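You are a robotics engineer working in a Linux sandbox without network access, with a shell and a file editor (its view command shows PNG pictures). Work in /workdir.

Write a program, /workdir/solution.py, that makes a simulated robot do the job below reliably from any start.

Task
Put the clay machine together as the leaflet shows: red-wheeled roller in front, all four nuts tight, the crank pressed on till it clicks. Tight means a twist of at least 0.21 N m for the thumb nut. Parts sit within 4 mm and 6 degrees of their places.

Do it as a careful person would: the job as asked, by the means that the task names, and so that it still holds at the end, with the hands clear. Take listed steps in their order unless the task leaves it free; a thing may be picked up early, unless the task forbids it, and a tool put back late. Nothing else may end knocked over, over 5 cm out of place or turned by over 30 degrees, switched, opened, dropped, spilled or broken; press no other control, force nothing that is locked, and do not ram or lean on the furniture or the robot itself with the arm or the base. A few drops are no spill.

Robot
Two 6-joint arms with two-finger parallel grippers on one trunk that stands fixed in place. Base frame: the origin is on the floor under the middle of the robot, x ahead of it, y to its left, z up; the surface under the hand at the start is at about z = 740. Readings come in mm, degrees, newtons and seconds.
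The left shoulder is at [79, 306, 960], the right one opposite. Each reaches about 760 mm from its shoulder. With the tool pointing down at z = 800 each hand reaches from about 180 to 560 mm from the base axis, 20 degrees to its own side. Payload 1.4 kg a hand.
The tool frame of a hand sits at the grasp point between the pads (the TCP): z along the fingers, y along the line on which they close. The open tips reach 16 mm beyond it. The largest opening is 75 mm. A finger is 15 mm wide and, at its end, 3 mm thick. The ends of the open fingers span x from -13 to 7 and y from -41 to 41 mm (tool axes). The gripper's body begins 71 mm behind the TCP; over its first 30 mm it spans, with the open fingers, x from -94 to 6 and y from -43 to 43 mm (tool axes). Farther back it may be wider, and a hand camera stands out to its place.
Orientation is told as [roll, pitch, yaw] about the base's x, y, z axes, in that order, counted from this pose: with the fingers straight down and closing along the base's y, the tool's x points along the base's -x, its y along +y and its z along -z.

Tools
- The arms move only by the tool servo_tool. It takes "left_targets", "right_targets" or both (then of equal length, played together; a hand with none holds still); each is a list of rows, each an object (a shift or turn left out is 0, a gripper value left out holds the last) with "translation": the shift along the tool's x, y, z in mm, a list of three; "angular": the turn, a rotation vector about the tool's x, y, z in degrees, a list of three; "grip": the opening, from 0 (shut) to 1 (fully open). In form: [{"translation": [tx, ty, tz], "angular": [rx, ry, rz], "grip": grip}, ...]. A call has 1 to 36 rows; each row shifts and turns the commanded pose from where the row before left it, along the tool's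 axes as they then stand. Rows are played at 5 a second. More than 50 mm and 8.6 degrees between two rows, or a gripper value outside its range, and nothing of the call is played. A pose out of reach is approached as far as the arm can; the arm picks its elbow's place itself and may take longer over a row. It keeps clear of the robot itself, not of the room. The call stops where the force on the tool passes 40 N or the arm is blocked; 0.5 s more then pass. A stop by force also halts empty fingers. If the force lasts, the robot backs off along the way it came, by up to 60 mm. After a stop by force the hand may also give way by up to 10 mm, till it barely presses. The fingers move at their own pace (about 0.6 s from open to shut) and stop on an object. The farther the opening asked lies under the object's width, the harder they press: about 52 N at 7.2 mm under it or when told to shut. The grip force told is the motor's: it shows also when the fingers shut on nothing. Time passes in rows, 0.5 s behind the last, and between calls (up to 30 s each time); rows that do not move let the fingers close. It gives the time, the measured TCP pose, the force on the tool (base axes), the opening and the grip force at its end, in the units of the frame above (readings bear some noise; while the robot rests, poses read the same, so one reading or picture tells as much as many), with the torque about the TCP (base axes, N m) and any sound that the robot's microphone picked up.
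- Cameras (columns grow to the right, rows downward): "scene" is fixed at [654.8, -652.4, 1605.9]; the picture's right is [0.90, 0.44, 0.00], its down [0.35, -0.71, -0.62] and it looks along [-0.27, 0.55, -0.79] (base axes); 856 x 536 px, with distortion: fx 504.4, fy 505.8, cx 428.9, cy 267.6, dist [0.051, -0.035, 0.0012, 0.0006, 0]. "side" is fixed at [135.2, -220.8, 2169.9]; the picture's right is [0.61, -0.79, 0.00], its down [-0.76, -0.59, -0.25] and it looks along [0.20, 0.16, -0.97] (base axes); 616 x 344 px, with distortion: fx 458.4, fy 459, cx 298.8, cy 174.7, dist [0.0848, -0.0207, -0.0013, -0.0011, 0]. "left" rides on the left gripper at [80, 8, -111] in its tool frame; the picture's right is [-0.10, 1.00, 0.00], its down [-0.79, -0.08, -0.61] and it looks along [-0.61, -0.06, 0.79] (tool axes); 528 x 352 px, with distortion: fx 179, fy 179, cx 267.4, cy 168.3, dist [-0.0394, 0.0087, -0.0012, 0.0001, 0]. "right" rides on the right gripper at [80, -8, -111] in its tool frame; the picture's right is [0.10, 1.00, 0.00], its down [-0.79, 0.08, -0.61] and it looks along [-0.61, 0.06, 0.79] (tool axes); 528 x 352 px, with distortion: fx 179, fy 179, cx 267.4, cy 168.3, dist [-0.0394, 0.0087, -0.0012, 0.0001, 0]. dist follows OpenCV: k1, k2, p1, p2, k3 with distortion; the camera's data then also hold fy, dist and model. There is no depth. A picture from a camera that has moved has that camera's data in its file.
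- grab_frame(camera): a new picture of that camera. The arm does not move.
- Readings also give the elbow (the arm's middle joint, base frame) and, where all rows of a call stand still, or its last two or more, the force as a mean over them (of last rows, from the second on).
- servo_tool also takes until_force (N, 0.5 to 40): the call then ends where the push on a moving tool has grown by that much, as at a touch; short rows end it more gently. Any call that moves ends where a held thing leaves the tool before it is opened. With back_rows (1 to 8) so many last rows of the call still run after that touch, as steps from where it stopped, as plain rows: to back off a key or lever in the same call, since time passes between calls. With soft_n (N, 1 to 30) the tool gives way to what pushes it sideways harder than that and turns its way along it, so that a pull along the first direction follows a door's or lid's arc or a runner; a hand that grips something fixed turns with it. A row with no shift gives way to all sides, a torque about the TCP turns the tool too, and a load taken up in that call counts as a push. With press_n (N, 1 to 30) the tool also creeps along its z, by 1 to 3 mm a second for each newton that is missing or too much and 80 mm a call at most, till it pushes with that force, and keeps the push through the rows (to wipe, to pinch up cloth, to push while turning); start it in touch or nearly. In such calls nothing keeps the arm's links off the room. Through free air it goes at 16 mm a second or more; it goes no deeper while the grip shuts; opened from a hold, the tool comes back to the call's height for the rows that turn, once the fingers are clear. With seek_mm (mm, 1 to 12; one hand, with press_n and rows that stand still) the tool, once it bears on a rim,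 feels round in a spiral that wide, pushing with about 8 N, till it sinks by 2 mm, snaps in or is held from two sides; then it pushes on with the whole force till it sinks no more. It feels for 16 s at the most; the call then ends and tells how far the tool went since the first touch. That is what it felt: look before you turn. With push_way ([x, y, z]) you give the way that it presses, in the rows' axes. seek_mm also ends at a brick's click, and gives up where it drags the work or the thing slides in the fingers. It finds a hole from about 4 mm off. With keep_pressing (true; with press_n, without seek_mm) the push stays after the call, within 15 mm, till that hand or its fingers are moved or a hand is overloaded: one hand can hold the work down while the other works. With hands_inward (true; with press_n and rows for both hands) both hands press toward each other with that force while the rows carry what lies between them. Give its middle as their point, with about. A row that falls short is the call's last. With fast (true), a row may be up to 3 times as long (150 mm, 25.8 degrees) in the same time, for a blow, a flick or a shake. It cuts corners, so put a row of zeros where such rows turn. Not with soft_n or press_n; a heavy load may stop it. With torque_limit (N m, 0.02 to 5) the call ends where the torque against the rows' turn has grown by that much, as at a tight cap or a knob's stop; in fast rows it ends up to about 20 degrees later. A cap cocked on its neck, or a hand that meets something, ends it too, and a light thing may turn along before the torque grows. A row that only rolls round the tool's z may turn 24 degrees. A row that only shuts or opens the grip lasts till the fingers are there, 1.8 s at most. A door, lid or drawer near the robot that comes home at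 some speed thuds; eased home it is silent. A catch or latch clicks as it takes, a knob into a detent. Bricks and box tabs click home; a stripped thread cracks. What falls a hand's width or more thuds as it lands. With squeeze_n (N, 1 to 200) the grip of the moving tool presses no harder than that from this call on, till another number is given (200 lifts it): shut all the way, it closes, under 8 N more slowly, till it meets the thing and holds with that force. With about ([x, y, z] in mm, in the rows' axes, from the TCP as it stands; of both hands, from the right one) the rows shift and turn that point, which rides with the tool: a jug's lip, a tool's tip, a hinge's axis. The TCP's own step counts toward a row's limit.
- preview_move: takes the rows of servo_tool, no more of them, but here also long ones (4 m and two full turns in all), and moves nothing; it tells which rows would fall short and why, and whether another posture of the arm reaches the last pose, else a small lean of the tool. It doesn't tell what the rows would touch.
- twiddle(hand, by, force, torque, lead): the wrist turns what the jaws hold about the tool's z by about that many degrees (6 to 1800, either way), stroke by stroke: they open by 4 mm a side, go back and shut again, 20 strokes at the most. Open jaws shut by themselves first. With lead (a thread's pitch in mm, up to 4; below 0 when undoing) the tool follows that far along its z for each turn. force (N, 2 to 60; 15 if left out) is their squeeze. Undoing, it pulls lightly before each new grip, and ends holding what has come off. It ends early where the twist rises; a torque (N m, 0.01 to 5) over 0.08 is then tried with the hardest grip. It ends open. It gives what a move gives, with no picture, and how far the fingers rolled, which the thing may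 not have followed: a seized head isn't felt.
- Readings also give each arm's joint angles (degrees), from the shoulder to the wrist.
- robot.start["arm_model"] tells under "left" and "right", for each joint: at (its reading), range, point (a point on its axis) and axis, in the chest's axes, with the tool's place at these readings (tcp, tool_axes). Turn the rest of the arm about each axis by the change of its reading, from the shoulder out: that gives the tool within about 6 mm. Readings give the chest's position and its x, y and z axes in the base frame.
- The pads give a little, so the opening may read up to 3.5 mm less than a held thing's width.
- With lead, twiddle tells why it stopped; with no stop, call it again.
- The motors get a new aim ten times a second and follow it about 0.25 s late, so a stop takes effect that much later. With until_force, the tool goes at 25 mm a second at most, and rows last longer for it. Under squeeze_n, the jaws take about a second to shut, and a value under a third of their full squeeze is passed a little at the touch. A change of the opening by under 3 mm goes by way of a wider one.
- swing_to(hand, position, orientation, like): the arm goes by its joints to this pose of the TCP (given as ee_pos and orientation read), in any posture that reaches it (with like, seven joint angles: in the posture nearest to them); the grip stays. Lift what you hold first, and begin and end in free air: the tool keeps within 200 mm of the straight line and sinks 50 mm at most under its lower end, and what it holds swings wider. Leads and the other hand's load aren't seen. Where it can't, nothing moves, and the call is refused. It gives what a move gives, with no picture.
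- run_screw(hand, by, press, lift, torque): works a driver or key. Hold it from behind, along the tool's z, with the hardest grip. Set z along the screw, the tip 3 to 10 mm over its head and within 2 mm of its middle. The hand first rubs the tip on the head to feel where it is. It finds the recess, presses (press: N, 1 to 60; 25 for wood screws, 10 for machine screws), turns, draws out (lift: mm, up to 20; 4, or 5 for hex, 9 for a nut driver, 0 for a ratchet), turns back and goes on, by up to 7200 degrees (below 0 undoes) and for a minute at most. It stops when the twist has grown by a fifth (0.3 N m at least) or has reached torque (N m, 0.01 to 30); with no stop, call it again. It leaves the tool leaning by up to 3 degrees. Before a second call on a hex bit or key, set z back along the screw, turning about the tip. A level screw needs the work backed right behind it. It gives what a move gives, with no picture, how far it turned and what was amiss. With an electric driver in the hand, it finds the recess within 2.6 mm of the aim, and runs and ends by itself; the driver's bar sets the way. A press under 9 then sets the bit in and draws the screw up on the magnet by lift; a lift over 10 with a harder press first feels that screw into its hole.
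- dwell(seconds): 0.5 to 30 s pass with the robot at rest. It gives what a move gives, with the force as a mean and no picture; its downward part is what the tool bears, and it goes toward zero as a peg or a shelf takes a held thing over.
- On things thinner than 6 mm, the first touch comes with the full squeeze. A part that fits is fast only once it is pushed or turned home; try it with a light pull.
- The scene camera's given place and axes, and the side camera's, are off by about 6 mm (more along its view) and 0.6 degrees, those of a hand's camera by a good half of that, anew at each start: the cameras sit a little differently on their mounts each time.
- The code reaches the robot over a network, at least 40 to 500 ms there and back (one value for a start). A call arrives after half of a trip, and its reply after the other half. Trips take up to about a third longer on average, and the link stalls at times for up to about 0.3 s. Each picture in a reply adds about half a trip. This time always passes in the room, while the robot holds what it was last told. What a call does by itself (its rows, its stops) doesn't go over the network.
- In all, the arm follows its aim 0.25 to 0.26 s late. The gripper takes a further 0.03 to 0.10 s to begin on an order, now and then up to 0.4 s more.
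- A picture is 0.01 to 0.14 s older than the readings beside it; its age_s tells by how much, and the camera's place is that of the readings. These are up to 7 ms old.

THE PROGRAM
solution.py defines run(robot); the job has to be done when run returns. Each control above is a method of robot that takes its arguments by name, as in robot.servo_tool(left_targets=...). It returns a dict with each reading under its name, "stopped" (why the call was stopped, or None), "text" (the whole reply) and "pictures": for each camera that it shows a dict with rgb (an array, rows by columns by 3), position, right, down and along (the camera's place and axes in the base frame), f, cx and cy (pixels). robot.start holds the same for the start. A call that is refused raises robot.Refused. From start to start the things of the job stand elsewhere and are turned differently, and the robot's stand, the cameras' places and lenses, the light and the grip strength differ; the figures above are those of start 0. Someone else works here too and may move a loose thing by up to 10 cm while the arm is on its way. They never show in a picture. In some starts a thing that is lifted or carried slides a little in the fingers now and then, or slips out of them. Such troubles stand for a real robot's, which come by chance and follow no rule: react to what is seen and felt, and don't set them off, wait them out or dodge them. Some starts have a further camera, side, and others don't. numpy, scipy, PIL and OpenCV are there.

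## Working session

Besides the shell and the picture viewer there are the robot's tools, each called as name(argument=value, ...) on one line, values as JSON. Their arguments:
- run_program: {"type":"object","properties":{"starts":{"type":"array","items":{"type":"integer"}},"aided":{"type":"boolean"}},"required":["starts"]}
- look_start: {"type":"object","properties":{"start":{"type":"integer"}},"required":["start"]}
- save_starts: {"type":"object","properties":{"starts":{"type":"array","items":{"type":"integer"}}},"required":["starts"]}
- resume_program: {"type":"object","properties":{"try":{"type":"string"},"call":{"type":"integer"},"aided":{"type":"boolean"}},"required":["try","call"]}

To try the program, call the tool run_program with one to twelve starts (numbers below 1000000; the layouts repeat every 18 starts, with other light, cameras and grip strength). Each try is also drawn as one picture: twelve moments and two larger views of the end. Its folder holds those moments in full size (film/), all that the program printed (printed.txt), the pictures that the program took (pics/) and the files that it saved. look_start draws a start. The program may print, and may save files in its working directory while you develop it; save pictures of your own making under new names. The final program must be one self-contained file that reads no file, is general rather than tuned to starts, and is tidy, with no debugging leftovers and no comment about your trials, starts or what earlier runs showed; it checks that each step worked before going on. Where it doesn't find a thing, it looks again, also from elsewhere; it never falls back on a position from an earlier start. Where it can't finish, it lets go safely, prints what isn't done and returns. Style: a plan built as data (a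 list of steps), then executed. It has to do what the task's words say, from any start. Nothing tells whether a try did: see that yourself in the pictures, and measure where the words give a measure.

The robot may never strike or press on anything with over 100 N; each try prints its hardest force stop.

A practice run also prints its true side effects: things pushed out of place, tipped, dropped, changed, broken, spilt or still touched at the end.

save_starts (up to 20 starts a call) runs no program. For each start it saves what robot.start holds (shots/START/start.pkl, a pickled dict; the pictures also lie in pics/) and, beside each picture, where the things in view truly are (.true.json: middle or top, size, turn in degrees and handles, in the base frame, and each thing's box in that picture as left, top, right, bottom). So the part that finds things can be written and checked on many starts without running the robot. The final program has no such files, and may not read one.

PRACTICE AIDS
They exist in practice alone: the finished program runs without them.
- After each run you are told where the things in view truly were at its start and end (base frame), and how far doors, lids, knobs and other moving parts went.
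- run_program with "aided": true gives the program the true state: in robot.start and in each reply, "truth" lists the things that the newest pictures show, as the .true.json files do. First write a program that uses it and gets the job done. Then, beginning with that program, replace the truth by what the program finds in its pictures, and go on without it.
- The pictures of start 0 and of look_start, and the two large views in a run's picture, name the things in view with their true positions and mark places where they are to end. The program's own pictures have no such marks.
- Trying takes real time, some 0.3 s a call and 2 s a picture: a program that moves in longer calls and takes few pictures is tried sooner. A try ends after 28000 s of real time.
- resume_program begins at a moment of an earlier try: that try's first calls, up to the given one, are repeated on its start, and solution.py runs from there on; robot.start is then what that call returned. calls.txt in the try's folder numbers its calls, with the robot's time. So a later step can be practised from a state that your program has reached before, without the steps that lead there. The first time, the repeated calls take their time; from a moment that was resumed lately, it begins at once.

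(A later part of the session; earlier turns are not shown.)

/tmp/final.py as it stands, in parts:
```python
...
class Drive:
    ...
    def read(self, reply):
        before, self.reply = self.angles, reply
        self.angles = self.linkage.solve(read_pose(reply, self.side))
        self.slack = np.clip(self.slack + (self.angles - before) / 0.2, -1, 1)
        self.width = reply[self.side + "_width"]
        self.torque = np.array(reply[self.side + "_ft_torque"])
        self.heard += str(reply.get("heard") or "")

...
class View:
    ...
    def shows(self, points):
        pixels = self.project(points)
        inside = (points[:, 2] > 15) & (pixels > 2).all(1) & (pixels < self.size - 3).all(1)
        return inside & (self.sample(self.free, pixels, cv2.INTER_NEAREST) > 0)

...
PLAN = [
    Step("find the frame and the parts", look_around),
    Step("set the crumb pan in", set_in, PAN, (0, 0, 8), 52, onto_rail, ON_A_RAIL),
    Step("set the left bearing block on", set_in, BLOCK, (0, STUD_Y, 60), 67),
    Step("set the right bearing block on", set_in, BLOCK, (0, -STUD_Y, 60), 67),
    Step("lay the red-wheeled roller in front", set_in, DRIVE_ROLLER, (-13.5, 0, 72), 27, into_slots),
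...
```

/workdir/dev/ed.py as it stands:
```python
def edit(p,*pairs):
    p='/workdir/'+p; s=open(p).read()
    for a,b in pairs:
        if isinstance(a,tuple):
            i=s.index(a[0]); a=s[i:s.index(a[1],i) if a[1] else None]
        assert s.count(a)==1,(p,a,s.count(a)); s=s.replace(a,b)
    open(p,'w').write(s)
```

```bash
cd /workdir && sed -n 200,620p solution.py
```

```text
    def hides(self, eye, points, margin=-0.25):
        """Tells for each point whether this shape lies between it and the eye."""
        hidden = np.zeros(len(points), bool)
        for normals, offsets in self.solids:
            gap = offsets + margin - normals @ eye
            rate = (points - eye) @ normals.T + 1e-9
            share = gap / rate
            enter = np.where(rate < 0, share, 0).max(1)
            leave = np.where(rate > 0, share, 1).min(1)
            hidden |= np.maximum(enter, 0) < np.minimum(leave, 1)
        return hidden

    def contours(self, eye):
        """All edge points and their directions, with the rods' outlines as the eye sees them."""
        points, tangents = [self.points], [self.tangents]
        for a, b, radius in self.rods:
            along = unit(b - a)
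            toward = eye - a - along * ((eye - a) @ along)
            lean = min(radius / (np.linalg.norm(toward) + 1e-9), 1)
            count = max(1, int(np.linalg.norm(b - a) / self.SPACING + 0.37))
            line = a + np.outer((np.arange(count) + 0.5) / count, b - a)
            for side in (-1, 1):
                out = lean * unit(toward) + side * np.sqrt(1 - lean ** 2) * np.cross(along, unit(toward))
                points.append(line + radius * out)
                tangents.append(np.tile(along, (count, 1)))
        return np.vstack(points), np.vstack(tangents)


class Assembly:
    """Several shapes, each at its own place, that are seen as one."""

    def __init__(self, members):
        self.members = [(shape, place, inverse(place)) for shape, place in members]

    def hides(self, eye, points, margin=-0.25):
        return np.any([shape.hides(carry(back, eye), carry(back, points), margin) for shape, _, back in self.members], 0)

    def contours(self, eye):
        found = [(place, *shape.contours(carry(back, eye))) for shape, place, back in self.members]
        return (np.vstack([carry(place, points) for place, points, _ in found]),
                np.vstack([tangents @ place[:3, :3].T for place, _, tangents in found]))


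# ---------------------------------------------------------------- arm kinematics

JOINTS = [0, 1, 3, 4, 5, 6]


def angle_about(axis, a, b):
    """The turn about an axis, in degrees, that brings direction a to direction b."""
    return np.degrees(np.arctan2(np.cross(a, b) @ axis, (a * b).sum(-1) - (a @ axis) * (b @ axis)))


def moved(motions, vector, weight=1):
    """A point (weight 1) or a direction (weight 0) after each of the motions."""
    return motions[..., :3, :3] @ vector + weight * motions[..., :3, 3]


class Linkage:
    """The nominal geometry of one arm; angles and poses may come in stacks."""

    def __init__(self, start, side):
        model = start["arm_model"][side]
        self.chest = chest = pose(start["chest position"], Rotation.from_matrix(np.transpose(start["chest axes"])).as_matrix())
        self.zero = np.array(model["at"])[JOINTS]
        self.limits = np.array(model["range"])[JOINTS]
        self.points = carry(chest, np.array(model["point"])[JOINTS])
        self.axes = unit(np.array(model["axis"])[JOINTS] @ chest[:3, :3].T)
        self.home = chest @ pose(model["tcp"], Rotation.from_matrix(np.transpose(model["tool_axes"])).as_matrix())
        self.twists = np.zeros((6, 4, 4))
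        for twist, axis, point in zip(self.twists, self.axes, self.points):
            twist[:3, :3], twist[:3, 3] = np.cross(np.eye(3), axis), np.cross(point, axis)

    def spin(self, joint, degrees):
        angle, twist = np.radians(degrees)[..., None, None], self.twists[joint]
        return np.eye(4) + np.sin(angle) * twist + (1 - np.cos(angle)) * (twist @ twist)

    def links(self, angles):
        """How each link has moved from where the model shows it."""
        motions = [self.spin(0, angles[..., 0] - self.zero[0])]
        for joint in range(1, 6):
            motions.append(motions[-1] @ self.spin(joint, angles[..., joint] - self.zero[joint]))
        return motions

    def forward(self, angles):
        return self.links(angles)[-1] @ self.home

    def jacobian(self, angles):
        """Shift (mm) and turn (radians) of the tool for one radian of each joint, in the base's axes."""
        motions = self.links(angles)
        tool = (motions[-1] @ self.home)[:3, 3]
        axes = np.array([moved(motion, axis, 0) for motion, axis in zip(motions, self.axes)])
        points = np.array([moved(motion, point) for motion, point in zip(motions, self.points)])
        return np.c_[np.cross(axes, tool - points), axes].T

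    def solve(self, tool):
        """Joint angles for tool poses. Beyond its reach the arm comes out stretched straight."""
        points, axes, normal = self.points, self.axes, self.axes[1]
        wrist = points[4] + axes[4] * ((points[5] - points[4]) @ axes[4])
        motion = tool @ inverse(self.home)
        base = angle_about(axes[0], wrist - points[0], moved(motion, wrist) - points[0])
        motion = self.spin(0, -base) @ motion
        last = moved(motion, axes[5], 0)
        lean = np.degrees(np.arcsin(np.clip(last @ normal, -1, 1)) - np.arcsin(axes[5] @ normal))
        lean = lean * np.sign(np.cross(axes[4], axes[5]) @ normal)
        pitch = angle_about(normal, moved(self.spin(4, lean), axes[5], 0), last)
        rest = self.spin(4, -lean) @ self.spin(3, -pitch) @ motion
        roll = angle_about(axes[5], axes[4], moved(rest, axes[4], 0))
        upper, fore = points[2] - points[1], points[3] - points[2]
        span = moved(motion, wrist) + moved(self.spin(3, pitch), points[3] - wrist, 0) - points[1]
        bend = ((span ** 2).sum(-1) - upper @ upper - fore @ fore) / (2 * np.sqrt((upper @ upper) * (fore @ fore)))
        elbow = np.degrees(np.arccos(np.clip(bend, -1, 1))) - angle_about(normal, upper, fore)
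        shoulder = angle_about(normal, upper + moved(self.spin(2, elbow), fore, 0), span)
        return wrap(self.zero + np.stack([base, shoulder, elbow, pitch - shoulder - elbow, lean, roll], -1))


# ---------------------------------------------------------------- moving the joints

STIFFNESS = np.array([80, 80, 80, 12, 10, 10]) * 1000.0


def read_pose(reply, side):
    rotation = Rotation.from_euler("xyz", reply[side + "_orientation"], degrees=True).as_matrix()
    return pose(reply[side + "_ee_pos"], rotation * [-1, 1, -1])


def eased(count):
    share = np.linspace(0, 1, count + 1)[1:]
    return share * share * (3 - 2 * share)


class Drive:
    """Moves one arm through joint angles, leading each joint by the lag that friction and load cause."""

    def __init__(self, robot, side):
        self.robot, self.side = robot, side
        self.linkage = Linkage(robot.start, side)
        self.lag = np.array([0.4, 1.55, 0.85, 0.85, 0.9, 0.95])
        self.sag = np.zeros(6)
        self.weight = 0.0
        self.adrift = False
        self.heard = ""
        self.slack = np.zeros(6)
        self.aim = self.angles = self.linkage.solve(read_pose(robot.start, side))
        self.read(robot.start)

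    def read(self, reply):
        before, self.reply = self.angles, reply
        self.angles = self.linkage.solve(read_pose(reply, self.side))
        self.slack = np.clip(self.slack + (self.angles - before) / 0.2, -1, 1)
        self.width = reply[self.side + "_width"]
        self.torque = np.array(reply[self.side + "_ft_torque"])
        self.heard += str(reply.get("heard") or "")

    def rows_to(self, aim):
        """The rows that lead from the present aim to the next."""
        count = 1
        while True:
            poses = self.linkage.forward(np.linspace(self.aim, aim, count + 1))
            steps = as_six(np.linalg.inv(poses[:-1]) @ poses[1:])
            shifts, turns = steps[:, :3], np.degrees(steps[:, 3:])
            if np.linalg.norm(shifts, axis=1).max() < 49 and np.linalg.norm(turns, axis=1).max() < 8.5:
                self.aim = aim
                return [{"translation": s.tolist(), "angular": t.tolist()} for s, t in zip(shifts, turns)]
            count += 1

    def send(self, aims, openings=None, **options):
        """Plays the aims, with the openings (mm) that are given by index; tells whether all were played."""
        waiting = list(enumerate(aims))
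        while waiting:
            rows = []
            while waiting and len(rows) < 33:
                index, aim = waiting.pop(0)
                rows += self.rows_to(aim)
                if openings and index in openings:
                    rows[-1]["grip"] = float(np.clip(openings[index] / 75, 0, 1))
            self.read(self.robot.servo_tool(**{self.side + "_targets": rows}, **options))
            if self.reply["stopped"] or any("out of reach" in key for key in self.reply):
                self.adrift = True
                return False
        return True

    def relax(self, openings=None, anyway=False):
        """Takes the aim back to where the arm is, so that it stops pressing."""
        self.send([self.aim if self.adrift else self.resting(self.angles)] * 2, openings)
        self.anchor(anyway)

    def anchor(self, anyway=False):
        """Commands the present pose outright, so that the aim is known again.

        That is needed after a call that was cut short, and now and then anyway, since the sum of many rows creeps.
        """
        if self.adrift or anyway:
            self.aim, self.adrift = self.angles if self.adrift else self.aim, False
            tool = self.linkage.forward(self.resting(self.angles))
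            orientation = Rotation.from_matrix(tool[:3, :3] * [-1, 1, -1]).as_euler("xyz", degrees=True)
            with suppress(self.robot.Refused):
                self.read(self.robot.swing_to(hand=self.side, position=tool[:3, 3].tolist(), orientation=orientation.tolist(),
                                              like=self.reply[self.side + "_joint angles"]))
                self.aim = self.linkage.solve(tool)

    def yielding(self, angles, force):
        """How far, in degrees, the aims must lead the joints for the tool to push with a force."""
        return np.degrees(np.asarray(force) @ self.linkage.jacobian(angles)[:3] / STIFFNESS)

    def resting(self, angles):
        return angles + self.sag + self.yielding(angles, self.weight * EZ)

    def leading(self, path, start):
        """Aims for a path of joint angles, and the way in which each joint moves last."""
        aims, ways, turned = [], np.zeros(6), start
        for angles in path:
            moves = abs(angles - turned) > 0.12 * (ways * (angles - turned) <= 0)
            ways = np.where(moves, np.sign(angles - turned), ways)
            turned = np.where(moves, angles, turned)
            aims.append(self.resting(angles) + ways * self.lag)
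        return aims, ways

    def follow(self, path, opening=None, free=True):
        """Takes the joints along a path. In free air, what they miss by corrects the next lead."""
        self.anchor()
        aims, ways = self.leading(path, self.angles)
        done = self.send([*aims, aims[-1], self.resting(path[-1])], None if opening is None else {0: opening})
        if done and free and path[-1][2] > 40:
            miss = np.clip(path[-1] - self.angles, -0.8, 0.8) * abs(ways)
            self.sag = np.clip(self.sag + 0.25 * miss, -3, 3)
            self.lag = np.clip(self.lag + 0.1 * miss * ways, 0.1, 2.5)
        return done


# ---------------------------------------------------------------- the gripper and the machine's parts
# Machine axes: x away from the robot, y to its left, z up, from the table midway between the studs.

TABLE = 740.0
STUD_X, STUD_Y, STUD_TOP, WALL_TOP, PLATE_TOP, RIM_HEIGHT = 37.0, 75.0, 127.0, 60.0, 9.0, 6.5

# Cross-sections of a finger in tool axes: z, far x, near x, thickness.
FINGER = np.array([(16, 4.5, 5.4, 1.4), (13.5, -5.4, 6.5, 2.4), (10, -9.1, 6.5, 3.2), (6, -12.7, 6.5, 3.9),
                   (-1, -18.5, 6.5, 5.1), (-9.5, -23.6, 6.5, 6.6), (-14, -26.4, 6.5, 7.8), (-22, -31.5, 6.5, 11.2),
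                   (-31, -38, 6.5, 15), (-42, -45, 6.5, 19.6), (-52, -50, 6.5, 23.6), (-70, -60, 6.5, 26)])
WRIST = lattice(span(60, 20), span(60, 20), np.arange(-260, -140, 20))


def finger_outline(width):
    """The edges of both fingers that the hand's camera sees against the background."""
    z, far, near, thickness = FINGER.T
    shape = Shape()
    for side in (-1, 1):
        shape.line(np.c_[near, side * (width / 2 + thickness), z][:11])
        shape.line(np.c_[far, np.full(len(z), side * width / 2), z][:8])
    return shape.finish()


def finger_sections(width, side):
    return np.array([[(far, side * width / 2, z), (near, side * width / 2, z),
                      (near, side * (width / 2 + thickness), z), (far, side * (width / 2 + thickness), z)]
                     for z, far, near, thickness in FINGER])


@cache
def gripper_points(width):
    """Points on the fingers, the gripper's body and its camera, in tool axes."""
    fingers = []
    for z in np.r_[16, np.arange(13.5, -70, -6)]:
        far, near, thickness = (np.interp(-z, -FINGER[:, 0], column) for column in FINGER.T[1:])
        faces = np.outer((-1, 1), (width / 2, width / 2 + thickness)).ravel()
        fingers.append(lattice(np.linspace(far, near, 2 + int((near - far) / 7)), faces, [z]))
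    body = lattice(span(50, 7.5) - 44, span(43, 7.5), [-71])
    heel = lattice([-94], span(46, 8), (-85, -101, -120, -140))
    back = lattice((-69, -44, -19, 6), (-50, 50), (-101, -140))
    stalk = lattice(np.linspace(14, 70, 9), span(20, 7), [-125])
    camera = lattice(span(13, 7) + 88, span(21, 7), (-110, -135))
    return np.vstack([*fingers, body, heel, back, stalk, camera])


def frame_shape():
    shape = Shape().box((-54.8, 54.8), (-88.8, 126.8), (2, PLATE_TOP))
    for side in (-1, 1):
        shape.box((-47.3, 47.3), (side * STUD_Y - 8.5, side * STUD_Y + 8.5), (PLATE_TOP, WALL_TOP))
        shape.box((side * 27.9, side * 31.2), (8.5 - STUD_Y, STUD_Y - 8.5), (PLATE_TOP, 11))
        shape.box((side * 33.4, side * 36.9), (STUD_Y + 8.5, 123.9), (PLATE_TOP, 10.5))
        for row in (-1, 1):
            shape.rod(2, WALL_TOP, STUD_TOP, (row * STUD_X, side * STUD_Y), 3.85)
    return shape.box((-33.4, 33.4), (120.4, 123.9), (PLATE_TOP, 10.5)).finish()


def block_shape():
    shape = Shape().box((-47, 47), (-9, 9), (0, 7))
    shape.prism(1, -9, 9, [(7, -8.8), (21.8, -8.8), (28, -6.1), (28, 6.1), (21.8, 8.8), (7, 8.8)])
    for side in (-1, 1):
        outline = [(7, 18.2), (21.8, 18.2), (28, 20.9), (28, 47), (7, 47)]
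        shape.prism(1, -9, 9, [(z, side * x) for z, x in outline[::side]])
        shape.ring(2, 0, (side * STUD_X, 0), 4.55).ring(2, 28, (side * STUD_X, 0), 4.55)
    return shape.finish()


def keeper_shape():
    shape = Shape().box((-46.9, 46.9), (-8.85, 8.85), (0, 11))
    for side in (-1, 1):
        shape.box((side * 10.5, side * 16.5), (-7.5, 7.5), (-12, 0))
        shape.ring(2, 0, (side * STUD_X, 0), 4.55).ring(2, 11, (side * STUD_X, 0), 4.55)
    return shape.finish()


def bar_shape():
    shape = Shape().box((-8.9, 8.9), (-86, 86), (0, 12))
    return shape.ring(2, 12, (0, -STUD_Y), 4.7).ring(2, 12, (0, STUD_Y), 4.7).finish()


def nut_shape():
    shape = Shape().rod(2, 6, 16, (0, 0), 13.65).rod(2, 0, 6, (0, 0), 9)
    return shape.ring(2, 0, (0, 0), 3.9).ring(2, 16, (0, 0), 3.9).finish()


def roller_shape(driven):
    shape = Shape().rod(1, -64.5, 64.5, (0, 0), 12.55).rod(1, 64.5, 90, (0, 0), 3.8).rod(1, 90, 103, (0, 0), 12.7)
    if driven:
        shape.rod(1, -94, -89.5, (0, 0), 6.3)
    return shape.rod(1, -109.5 if driven else -88, -64.5, (0, 0), 3.8).finish()


def pan_shape():
    shape = Shape().box((-26.3, 26.3), (-61.3, 61.3), (0, 1.2))
    for side in (-1, 1):
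        shape.box((side * 26.3, side * 27.5), (-58, 58), (0, 20)).box((-23, 23), (side * 61.3, side * 62.5), (0, 20))
    shape.finish()
    level = abs(shape.tangents[:, 2]) < 0.5
    shape.points, shape.tangents = shape.points[level], shape.tangents[level]
    return shape


def pan_rim():
    """The pan shines like a mirror; only the outline of its rim is sharp enough to measure by."""
    rim = [(22.5 * x + 5 * np.cos(angle), 57.5 * y + 5 * np.sin(angle), 20)
           for corner, (x, y) in enumerate(((1, 1), (-1, 1), (-1, -1), (1, -1)))
           for angle in np.radians(90 * corner + np.array([0, 45, 90]))]
    return Shape().line(np.array(rim + rim[:1])).finish()


def cover_shape():
    shape = Shape().box((-33, 33), (-16.5, 16.5), (82, 85)).box((-33, 33), (13.5, 16.5), (0, 82))
    for side in (-1, 1):
        shape.box((side * 30, side * 33), (-16.5, 13.5), (0, 82))
    return shape.box((-5.4, 5.4), (-8.7, 12.7), (85, 103)).finish()


def crank_shape():
    shape = Shape().rod(1, -25.8, 0, (0, 0), 10).rod(1, -57.6, -25.8, (0, 50), 9.5).rod(1, -25.8, -20.1, (0, 50), 7.8)
    return shape.box((0, 50), (-25.8, -20.1), (-7.8, 7.8)).ring(1, 0, (0, 0), 4.3).finish()


def leaflet_shape():
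    """The standing leaflet: the room that it takes up, and the outline of its face."""
    corners = np.array([(-96, -210, 0), (-96, 210, 0), (38, 210, 265), (38, -210, 265), (96, -210, 0), (96, 210, 0)])
    return Shape().hull(corners + (0.6, 0, 0)).line(corners[[0, 1, 2, 3, 0]]).finish()


@dataclass(eq=False)
class Kind:
    """One sort of part. Its axes are those that it has in the finished machine."""

    name: str
    shape: Shape
    count: int = 1
    rest: float = 0.0             # height of its origin while it lies ready
    top: float = 0.0              # height of the outline by which it is found
    paint: tuple = ("grey", ())   # its telling colour, and spots that have it
    turns: tuple = (0, 180)       # turns about the vertical after which it looks the same
    holds: tuple = ()             # ways to hold it while it is fitted
    makeshifts: tuple = ()        # further holds, good enough to bring it to a better spot
    opening: float = 24.0         # how much wider than the part the fingers come down
    lean: float = 0.0             # degrees by which it may be tilted across the jaws while it is set in
    weight: float = 0.5           # newtons
    gauge: Shape = None           # the edges to measure it by, if not all of them
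    part: "Kind" = None           # the part itself, if this is a way in which it lies after a fall
    tips: tuple = ()              # then the turns after which, let go, it comes to lie better

    def __post_init__(self):
        self.gauge, self.part = self.gauge or self.shape, self.part or self


def holds(spots, azimuths, width, skew=0):
    """Where the fingertips go, the tool's azimuth, the width there, and by how much the jaws may turn the part."""
    return tuple((tuple(spot), azimuth, width, skew) for spot in spots for azimuth in azimuths)


def crank_lying(side, part=None):
    """The crank with its arm along +x or -x; it can be pressed on whichever way up it lies."""
    return Kind("crank", crank_shape().turned(turn(EY, 90 - 90 * side)), rest=10, turns=(0,), opening=16, part=part,
                paint=("red", lattice((46 * side, 53 * side), (-34, -42, -50), [3])),
                holds=holds([(25 * side, -23, -6)], ALONG, 5.6, 15),
                makeshifts=holds([(0, -12, -7)], ACROSS, 20, 15) + holds([(50 * side, -42, -7)], ACROSS, 19, 15))


def fallen(part, how, axis, angle, ways_to_hold, tips, turns=(0,)):
    """A part that lies turned about one of its axes; tips are further turns about that axis."""
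    shape = part.shape.turned(turn(axis, angle))
    return Kind(f"{part.name} {how}", shape, rest=-shape.low[2], top=shape.high[2] - 3, turns=turns, holds=ways_to_hold,
                paint=(part.paint[0], shape.top_spots()), part=part, tips=tuple(turn(axis, tip) for tip in tips))


ALONG, ACROSS, ALL_ROUND = (0, 180), (-90, 90), tuple(range(0, 360, 15))
WHEEL, WHEEL_RADIUS = lattice((-5, 5), (94, 99), [4]), 12.7
FRAME = Kind("frame", frame_shape())
LEAFLET = Kind("leaflet", leaflet_shape())
ROLLER_REST = Kind("roller rest", Shape().box((-55, 55), (-55, 55), (0, 5)).finish())
SHOULDERS = Kind("robot's shoulders", Shape().box((-100, 160), (-432, 432), (-220, -110)).finish())
PAN = Kind("crumb pan", pan_shape(), top=20, paint=("grey", lattice((-15, 15), (-45, 0, 45), [20])),
           holds=holds([(0, y, 8) for y in (0, -20, 20)], ACROSS, 55), lean=12, gauge=pan_rim())
BLOCK = Kind("bearing block", block_shape(), 2, top=28, paint=("pale", lattice((-27, -3, 3, 27), (-4, 4), [28])),
             holds=holds([(0, 0, 4)], ALONG, 18, 45), makeshifts=holds(lattice((-35, 35), [0], [4]), ALONG, 18, 45))
DRIVE_ROLLER = Kind("drive roller", roller_shape(True), rest=20, paint=("red", WHEEL), turns=(0,),
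                    holds=holds([(0, 0, -8)], ACROSS, 26), lean=16, weight=2)
IDLE_ROLLER = Kind("idle roller", roller_shape(False), rest=20, paint=("blue", WHEEL), turns=(0,),
                   holds=holds([(0, 0, -7)], ACROSS, 26), lean=16, weight=2)
COVER = Kind("drive cover", cover_shape(), top=85, paint=("teal", lattice((-26, -16, 16, 26), (-8, 8), [85])), turns=(0,),
             holds=holds([(0, 2, 89.5)], ALONG, 21.4) + holds([(0, 2, 89.5)], ACROSS, 10.8, 24),
             makeshifts=holds(lattice((-20, 20), [0], [68]), ALONG, 33))
KEEPER = Kind("roller keeper", keeper_shape(), 2, rest=12, top=11, paint=("dark", lattice(span(26, 13), (-4, 4), [11])),
              holds=holds([(0, 0, 0)], ALONG, 18, 45), makeshifts=holds(lattice((-35, 35), [0], [-1]), ALONG, 18, 45))
```

```bash
cd /workdir && grep -n "crowded" src/*.py; cat src/00_head.py; cat src/80_plan.py
```

```text
src/45_grasps.py:93:    def crowded(index):
src/45_grasps.py:103:    cost, index = cheapest(costs, crowded)
src/45_grasps.py:114:    def crowded(index):
src/45_grasps.py:119:    cost, index = cheapest(costs, crowded)
src/45_grasps.py:165:    def crowded(index):
src/45_grasps.py:168:    cost, index = cheapest(costs + np.linalg.norm(places[:, :3, 3] - thing.place[:3, 3], axis=1) / 400, crowded, 200)
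src/45_grasps.py:192:    def crowded(index):
src/45_grasps.py:199:    cost, index = cheapest(first.min(0) + second.min(0) + distances / 400 + 3, crowded, 120)
src/70_crank.py:11:    def crowded(index):
src/70_crank.py:15:    cost, index = cheapest(costs, crowded)
from contextlib import contextmanager, suppress
from dataclasses import dataclass, replace
from functools import cache
from itertools import islice, product

import cv2
import numpy as np
from scipy.spatial import ConvexHull
from scipy.spatial.transform import Rotation
# ---------------------------------------------------------------- the plan

@dataclass
class Step:
    name: str
    action: object                # action(bench, step) does it, or raises a Setback
    kind: Kind = None
    seat: tuple = (0, 0, 0)       # the part's place in the machine's axes
    entry: float = 0.0            # how far from its seat it meets the machine
    start: object = onto_studs    # how it is started there
    perches: tuple = ()           # where else it may come to rest

    def place(self, bench):
        return bench.frame.place @ pose(self.seat)

    def way(self, bench, hand, grip):
        others = [thing for thing in bench.others() if thing.fitted or thing.kind.part is not self.kind]
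        if self.kind is CRANK:
            return way_to_press(hand, grip, self.place(bench), others, self.entry + 12)
        return way_to_set(hand, self.kind, grip, self.place(bench), others, self.entry + 12)


def look_around(bench, step):
    bench.survey()


def look_over(bench, step):
    """Looks at the finished machine from several sides: each part that shows must be seen in its seat."""
    parts = [thing for thing in bench.things if thing.kind in PARTS]
    shown, confirmed = set(), set()
    for hand, spot in product(bench.hands, BEARINGS):
        view = bench.look_at(hand, *spot)
        for part in parts:
            fit = bench.measure(hand, view, part)
            if fit.count > 40:
                shown.add(part)
            if fit.score > 0.38 and part.misfit(inverse(part.place) @ view.camera @ fit.place) < 5:
                confirmed.add(part)
            bench.robot.say("   over", part.kind.name, "%.2f" % fit.score, fit.count, six(inverse(part.place) @ view.camera @ fit.place))  # dev
        if confirmed >= set(parts):
            break
    if shown - confirmed:
        raise Failure("not seen in place: " + ", ".join(part.kind.name for part in shown - confirmed))


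ON_A_RAIL = tuple(pose((6 * side, 0, 2.4), turn(EY, -5 * side)) for side in (-1, 1))
STUDS = {"rear left": (STUD_X, STUD_Y), "front left": (-STUD_X, STUD_Y),
         "rear right": (STUD_X, -STUD_Y), "front right": (-STUD_X, -STUD_Y)}

PLAN = [
    Step("find the frame and the parts", look_around),
    Step("set the crumb pan in", set_in, PAN, (0, 0, 8), 52, onto_rail, ON_A_RAIL),
    Step("set the left bearing block on", set_in, BLOCK, (0, STUD_Y, 60), 67),
    Step("set the right bearing block on", set_in, BLOCK, (0, -STUD_Y, 60), 67),
    Step("lay the red-wheeled roller in front", set_in, DRIVE_ROLLER, (-13.5, 0, 72), 27, into_slots),
    Step("lay the blue-wheeled roller behind it", set_in, IDLE_ROLLER, (13.5, 0, 72), 27, into_slots),
    Step("set the drive cover on", set_in, COVER, (0, 102, 8), 80, within_rim),
    Step("set the left roller keeper on", set_in, KEEPER, (0, STUD_Y, 88.5), 38.5),
    Step("set the right roller keeper on", set_in, KEEPER, (0, -STUD_Y, 88.5), 38.5),
    Step("set the rear tie bar on", set_in, BAR, (STUD_X, 0, 99.5), 27.5),
    Step("set the front tie bar on", set_in, BAR, (-STUD_X, 0, 99.5), 27.5),
    *(Step(f"{verb} the {corner} nut", action, NUT, (*stud, 111.5), 15.5)
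      for corner, stud in STUDS.items() for verb, action in (("start", start_nut), ("tighten", tighten))),
    Step("press the crank on", press_on, CRANK, (-13.5, -94, 72), 15),
    Step("let the crank hang straight down", hang_crank, HANDLE, (-13.5, -136, 22)),
    Step("look the machine over", look_over),
]


def carry_out(bench, step):
    """Does one step of the plan, trying again in another way after each setback."""
    bench.failed_trips, bench.phantoms = [], []
    for _ in range(10):
        bench.trip = None
        try:
            free_hands(bench)
            return step.action(bench, step)
        except (Setback, bench.robot.Refused) as setback:
            print(f"{step.name}: {str(setback)[:100]}")
            bench.robot.say("SETBACK", step.name, setback)  # dev
            if bench.trip is not None:
                bench.failed_trips.append(bench.trip)
    raise Failure("too many setbacks")


def stand_clear(bench):
    """Puts down whatever is held and takes the hands away."""
    for _ in range(3):
        with suppress(Setback, bench.robot.Refused):
            free_hands(bench)
            bench.make_way()
            return


def run(robot):
    bench = Bench(robot)
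    for index, step in enumerate(PLAN):
        robot.checkpoint(str(index), (bench, index))  # dev
        try:
            carry_out(bench, step)
        except Failure as failure:
            print(f"Stopped: {failure}. Not done: " + "; ".join(left.name for left in PLAN[index:]))
            break
    else:
        print("The clay machine is put together.")
    robot.checkpoint("end", (bench, index))  # dev
    stand_clear(bench)
    bench.overview()  # dev
```

```bash
cd /workdir && sed -n 85,205p src/45_grasps.py; sed -n 1,20p src/70_crank.py; cat dev/final.py
```

```text
    places = np.array([thing.place @ flat_pose(0, 0, 0, angle) for angle in kind.turns])
    tools = (places[:, None] @ np.array([grip.askew(*tilt) for tilt in tilts])).reshape(-1, 4, 4)
    skews, rolls = np.tile(tilts, (len(places), 1)).T
    costs = hand.strain(tools) + (skews / 22) ** 2 + (rolls / 9) ** 2
    costs += 0 if near is None else np.minimum(angle_between(near, tools) / 20, 3)
    needed = grip.width / np.cos(np.radians(skews)) + 24 * abs(np.tan(np.radians(skews)))
    openings = np.minimum(needed + kind.opening, 75).round()

    def crowded(index):
        points = carry(tools[index], gripper_points(openings[index]))
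        body = points[np.linalg.norm(points - tools[index, :3, 3], axis=1) > 60]
        cost = crowding(min(clearance(points, others), thing.gap(body), body[:, 2].min() - TABLE), 12)
        if cost < IMPOSSIBLE:
            swung = carry(tools[index] @ inverse(grip.askew(0, rolls[index])), kind.shape.points[::5])
            cost += 4 * (skews[index] != 0 and clearance(swung, others) < 2)
            cost += 1.5 * hidden_share((lifted(tools[index], 50) @ inverse(hand.mount))[:3, 3], thing, others)
        return cost

    cost, index = cheapest(costs, crowded)
    return Way() if index is None else Way(cost, tools[index], places[index // len(tilts)], openings[index])


def way_to_set(hand, kind, grip, goal, others, rise):
    """The best way to bring a part straight down to its goal from rise mm above it."""
    rolls = span(kind.lean, 2)
    places = np.array([goal @ flat_pose(0, 0, 0, angle) for angle in kind.turns])
    tools = (places[:, None] @ np.array([grip.askew(0, roll) for roll in rolls])).reshape(-1, 4, 4)
    costs = np.maximum(hand.strain(tools), hand.strain(lifted(tools, rise))) + np.tile(rolls / 7, len(places)) ** 2

    def crowded(index):
        points = carry(tools[index], gripper_points(round(grip.width + 6)))
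        body = points[points[:, 2] > tools[index, 2, 3] + 12]
        return crowding(min(clearance(body, others), body[:, 2].min() - TABLE), 14 if kind is PAN else 8)

    cost, index = cheapest(costs, crowded)
    return Way() if index is None else Way(cost, tools[index], places[index // len(rolls)])


@dataclass(eq=False)
class Trip:
    """One trip of a part in one hand; spot is a free place on the table, if it does not go to the machine."""

    cost: float
    hand: Hand = None
    thing: Thing = None
    grip: Grip = None
    spot: np.ndarray = None


def failures(bench, hand, grip):
    """How often the present step has gone wrong with this hand and much the same grip."""
    return sum(trip.hand is hand and trip.grip.resembles(grip) for trip in bench.failed_trips)


def free_spots(thing, others, ground):
    """Level places for a part, within the ground that is known to be table and well clear of other things."""
    low, high = ground.min_bound, ground.max_bound
    height, spots = TABLE + (WHEEL_RADIUS if thing.kind in ROLLERS else thing.kind.rest), []
    for x, y, yaw in lattice(np.arange(low[0], high[0], 30), np.arange(low[1], high[1], 30), np.arange(0, 360, 30)):
        place = flat_pose(x, y, height, yaw)
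        outline = carry(place, thing.kind.shape.points[::6])
        if (outline[:, :2] @ ground.equations[:, :2].T + ground.equations[:, 2]).max() < 0:
            if clearance(outline, others) > 22:
                spots.append(place)
    return np.array(spots).reshape(-1, 4, 4)


def way_to_tip(hand, thing, grip, spots, others):
    """The best way to set a fallen part down at one of the spots, turned past its balance."""
    kind, gripper = thing.kind, gripper_points(round(grip.width + 9))
    tipped = [pose((0, 0, -(kind.shape.points @ tip[2]).min() - kind.rest), tip) for tip in kind.tips]
    body = gripper[gripper[:, 2] < -40]
    clear = [tip for tip in tipped if (carry(tip @ grip.tool, body)[:, 2] + kind.rest > np.where(body[:, 0] > 60, 15, 4)).all()]
    if not clear or len(spots) == 0 or kind.shape.gap(carry(grip.tool, gripper)) < 2.8:
        return Way()
    places = np.concatenate([spots @ tip for tip in clear])
    tools = places @ grip.tool
    handy = ((np.linalg.norm((places[:, :3, 3] - hand.linkage.points[0])[:, :2], axis=1) - 400) / 90) ** 2
    costs = np.maximum(hand.strain(tools), hand.strain(tools @ pose((0, 0, -35)))) + handy

    def crowded(index):
        return crowding(clearance(carry(tools[index], np.vstack([gripper, WRIST])), others), 20)

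    cost, index = cheapest(costs + np.linalg.norm(places[:, :3, 3] - thing.place[:3, 3], axis=1) / 400, crowded, 200)
    return Way() if index is None else Way(cost, tools[index], places[index])


def plan_trip(bench, thing, holds, setting):
    """The first trip of the best way to the machine: straight there, or by a stop on the table.

    setting(hand, grip) gives the cost of fitting the part with that grip.
    """
    options, others = list(product(bench.hands, grips_of(holds))), bench.others(thing)
    habit = np.array([((grip.pitch - 20) / 30) ** 2 + np.hypot(*grip.spot[:2]) / 50 + 0.3 * failures(bench, hand, grip) ** 2
                      for hand, grip in options])
    taking = habit + [way_to_take(hand, thing, grip, others).cost for hand, grip in options]
    proper = grips_of(holds)[:len(grips_of(thing.kind.holds))]
    fitting = habit + [setting(hand, grip) + 2 * (max(grip.pitch - 40, 0) / 8) ** 2 if grip in proper else np.inf
                       for hand, grip in options]
    best = np.argmin(taking + fitting)
    direct = Trip(taking[best] + fitting[best], options[best][0], thing, options[best][1])
    spots = free_spots(thing, others, bench.ground) if taking.min() + fitting.min() + 3 < direct.cost else []
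    if len(spots) == 0:
        return direct
    there = np.array([hand.strain(spots @ grip.tool) for hand, grip in options])
    first, second = there + taking[:, None], there + fitting[:, None]

    def crowded(index):
        laid = Thing(thing.kind, spots[index])
        (hand, grip), taker = options[first[:, index].argmin()], options[second[:, index].argmin()]
        points = carry(laid.place @ grip.tool, gripper_points(round(grip.width + 16)))
        return crowding(clearance(points, others), 15) + way_to_take(taker[0], laid, taker[1], others).cost

    distances = np.linalg.norm(spots[:, :2, 3] - thing.place[:2, 3], axis=1)
    cost, index = cheapest(first.min(0) + second.min(0) + distances / 400 + 3, crowded, 120)
    if index is None or cost >= direct.cost:
        return direct
    hand, grip = options[first[:, index].argmin()]
    return Trip(cost, hand, thing, grip, spots[index])
# ---------------------------------------------------------------- the crank

def way_to_press(hand, grip, seat, others, reach):
    """The best way to bring the crank to its seat from reach mm outside; it may stand at any angle on its shaft."""
    angles = np.arange(-30, 91, 7.5)
    places = np.array([seat @ pose(rotation=turn(EY, angle * np.sign(grip.spot[0]))) for angle in angles])
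    tools = places @ grip.tool
    outside = shifted(tools, -reach * seat[:3, 1])
    costs = np.maximum(hand.strain(tools), hand.strain(outside)) + (90 - angles) / 200

    def crowded(index):
        points = carry(tools[index], gripper_points(round(grip.width + 8)))
        return crowding(min(clearance(points, others), points[:, 2].min() - TABLE), 8)

    cost, index = cheapest(costs, crowded)
    return Way() if index is None else Way(cost, tools[index], places[index])


def press_on(bench, step):
    """Starts the crank on the shaft and presses it home, harder and harder until it clicks."""
# builds the tidy program: python dev/final.py [OUT]
import ast,glob,re,sys,collections
parts=[''.join(l for l in open(f) if not l.rstrip().endswith('# dev')).strip('\n') for f in sorted(glob.glob('/workdir/src/*.py'))]
text='\n\n\n'.join(parts)+'\n'
tree=ast.parse(text)
used=collections.Counter(re.findall(r'[A-Za-z_]\w*',text))
names=set()
for n in ast.walk(tree):
    if isinstance(n,(ast.FunctionDef,ast.ClassDef)): names.add(n.name)
    if isinstance(n,ast.alias): names.add(n.asname or n.name)
    if isinstance(n,ast.Name) and isinstance(n.ctx,ast.Store): names.add(n.id)
    if isinstance(n,ast.Attribute) and isinstance(n.ctx,ast.Store): names.add(n.attr)
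print('once only:',[n for n in names if used[n]<2])
for fn in ast.walk(tree):
    if isinstance(fn,ast.FunctionDef):
        st={n.id for n in ast.walk(fn) if isinstance(n,ast.Name) and isinstance(n.ctx,ast.Store)}|{a.arg for a in fn.args.args}
        ld={n.id for n in ast.walk(fn) if isinstance(n,ast.Name) and isinstance(n.ctx,ast.Load)}
        if st-ld-{'_','self','step','bench'}: print('unused in',fn.name,st-ld-{'_'})
print('dev words:',re.findall(r'.*\b(?:note|say|tag|checkpoint|six\(|truth|pickle|open\()\b.*',re.sub(r'as_six|def nudge.*|six\[','',text)))
print(len(text.splitlines()),'lines; longest',max(map(len,text.splitlines())),'; over 125:',sum(len(l)>125 for l in text.splitlines()))
open(sys.argv[1] if len(sys.argv)>1 else '/workdir/solution.py','w').write(text)
```

```bash
cd /workdir && python - <<'E'
exec(open('/workdir/dev/ed.py').read())
edit('src/45_grasps.py',("(hand, grip), taker = options[first[:, index].argmin()], options[second[:, index].argmin()]","(_, grip), taker = options[first[:, index].argmin()], options[second[:, index].argmin()]"))
s=open('src/00_head.py').read()
if not s.startswith('"""'):
    s='''"""Puts the clay machine together as its leaflet shows.

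The parts are found by fitting their edges to the pictures. The hands' cameras then guide each grasp and each
placing, and every step of PLAN is checked by sight, touch or sound before the next one begins.
"""

'''+s
    open('src/00_head.py','w').write(s)
E
python dev/final.py && grep -n "print(" solution.py; grep -n "#" solution.py | grep -v "^\S*# ---" | cut -c1-170; python -c "
import solution; print(len(solution.PLAN))"; rm -rf /tmp/src_final1; cp -r src /tmp/src_final1; cp solution.py /tmp/solution_final1.py
```

```text
once only: ['run', '__post_init__']
dev words: []
2430 lines; longest 130 ; over 125: 17
2313:        return print("The crank's handle is out of reach; it hangs as it has swung.")
2405:            print(f"{step.name}: {str(setback)[:100]}")
2426:            print(f"Stopped: {failure}. Not done: " + "; ".join(left.name for left in PLAN[index:]))
2429:        print("The clay machine is put together.")
438:# Machine axes: x away from the robot, y to its left, z up, from the table midway between the studs.
443:# Cross-sections of a finger in tool axes: z, far x, near x, thickness.
571:    rest: float = 0.0             # height of its origin while it lies ready
572:    top: float = 0.0              # height of the outline by which it is found
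573:    paint: tuple = ("grey", ())   # its telling colour, and spots that have it
574:    turns: tuple = (0, 180)       # turns about the vertical after which it looks the same
575:    holds: tuple = ()             # ways to hold it while it is fitted
576:    makeshifts: tuple = ()        # further holds, good enough to bring it to a better spot
577:    opening: float = 24.0         # how much wider than the part the fingers come down
578:    lean: float = 0.0             # degrees by which it may be tilted across the jaws while it is set in
579:    weight: float = 0.5           # newtons
580:    gauge: Shape = None           # the edges to measure it by, if not all of them
581:    part: "Kind" = None           # the part itself, if this is a way in which it lies after a fall
582:    tips: tuple = ()              # then the turns after which, let go, it comes to lie better
669:    unsure: bool = False    # which way up it lies has yet to be seen from close by
1293:WIDE = 30    # the closing jaws do not square up a part that is wider than this
1496:# Where a hand looks: a point in the machine's axes, then the hand's swing, pitch and distance.
1510:        self.upset = set()    # the kinds of which a part may have fallen over
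2156:LIFT = 18    # how high the open fingers go back over the nut
2333:    action: object                # action(bench, step) does it, or raises a Setback
2335:    seat: tuple = (0, 0, 0)       # the part's place in the machine's axes
2336:    entry: float = 0.0            # how far from its seat it meets the machine
2337:    start: object = onto_studs    # how it is started there
2338:    perches: tuple = ()           # where else it may come to rest
22
```

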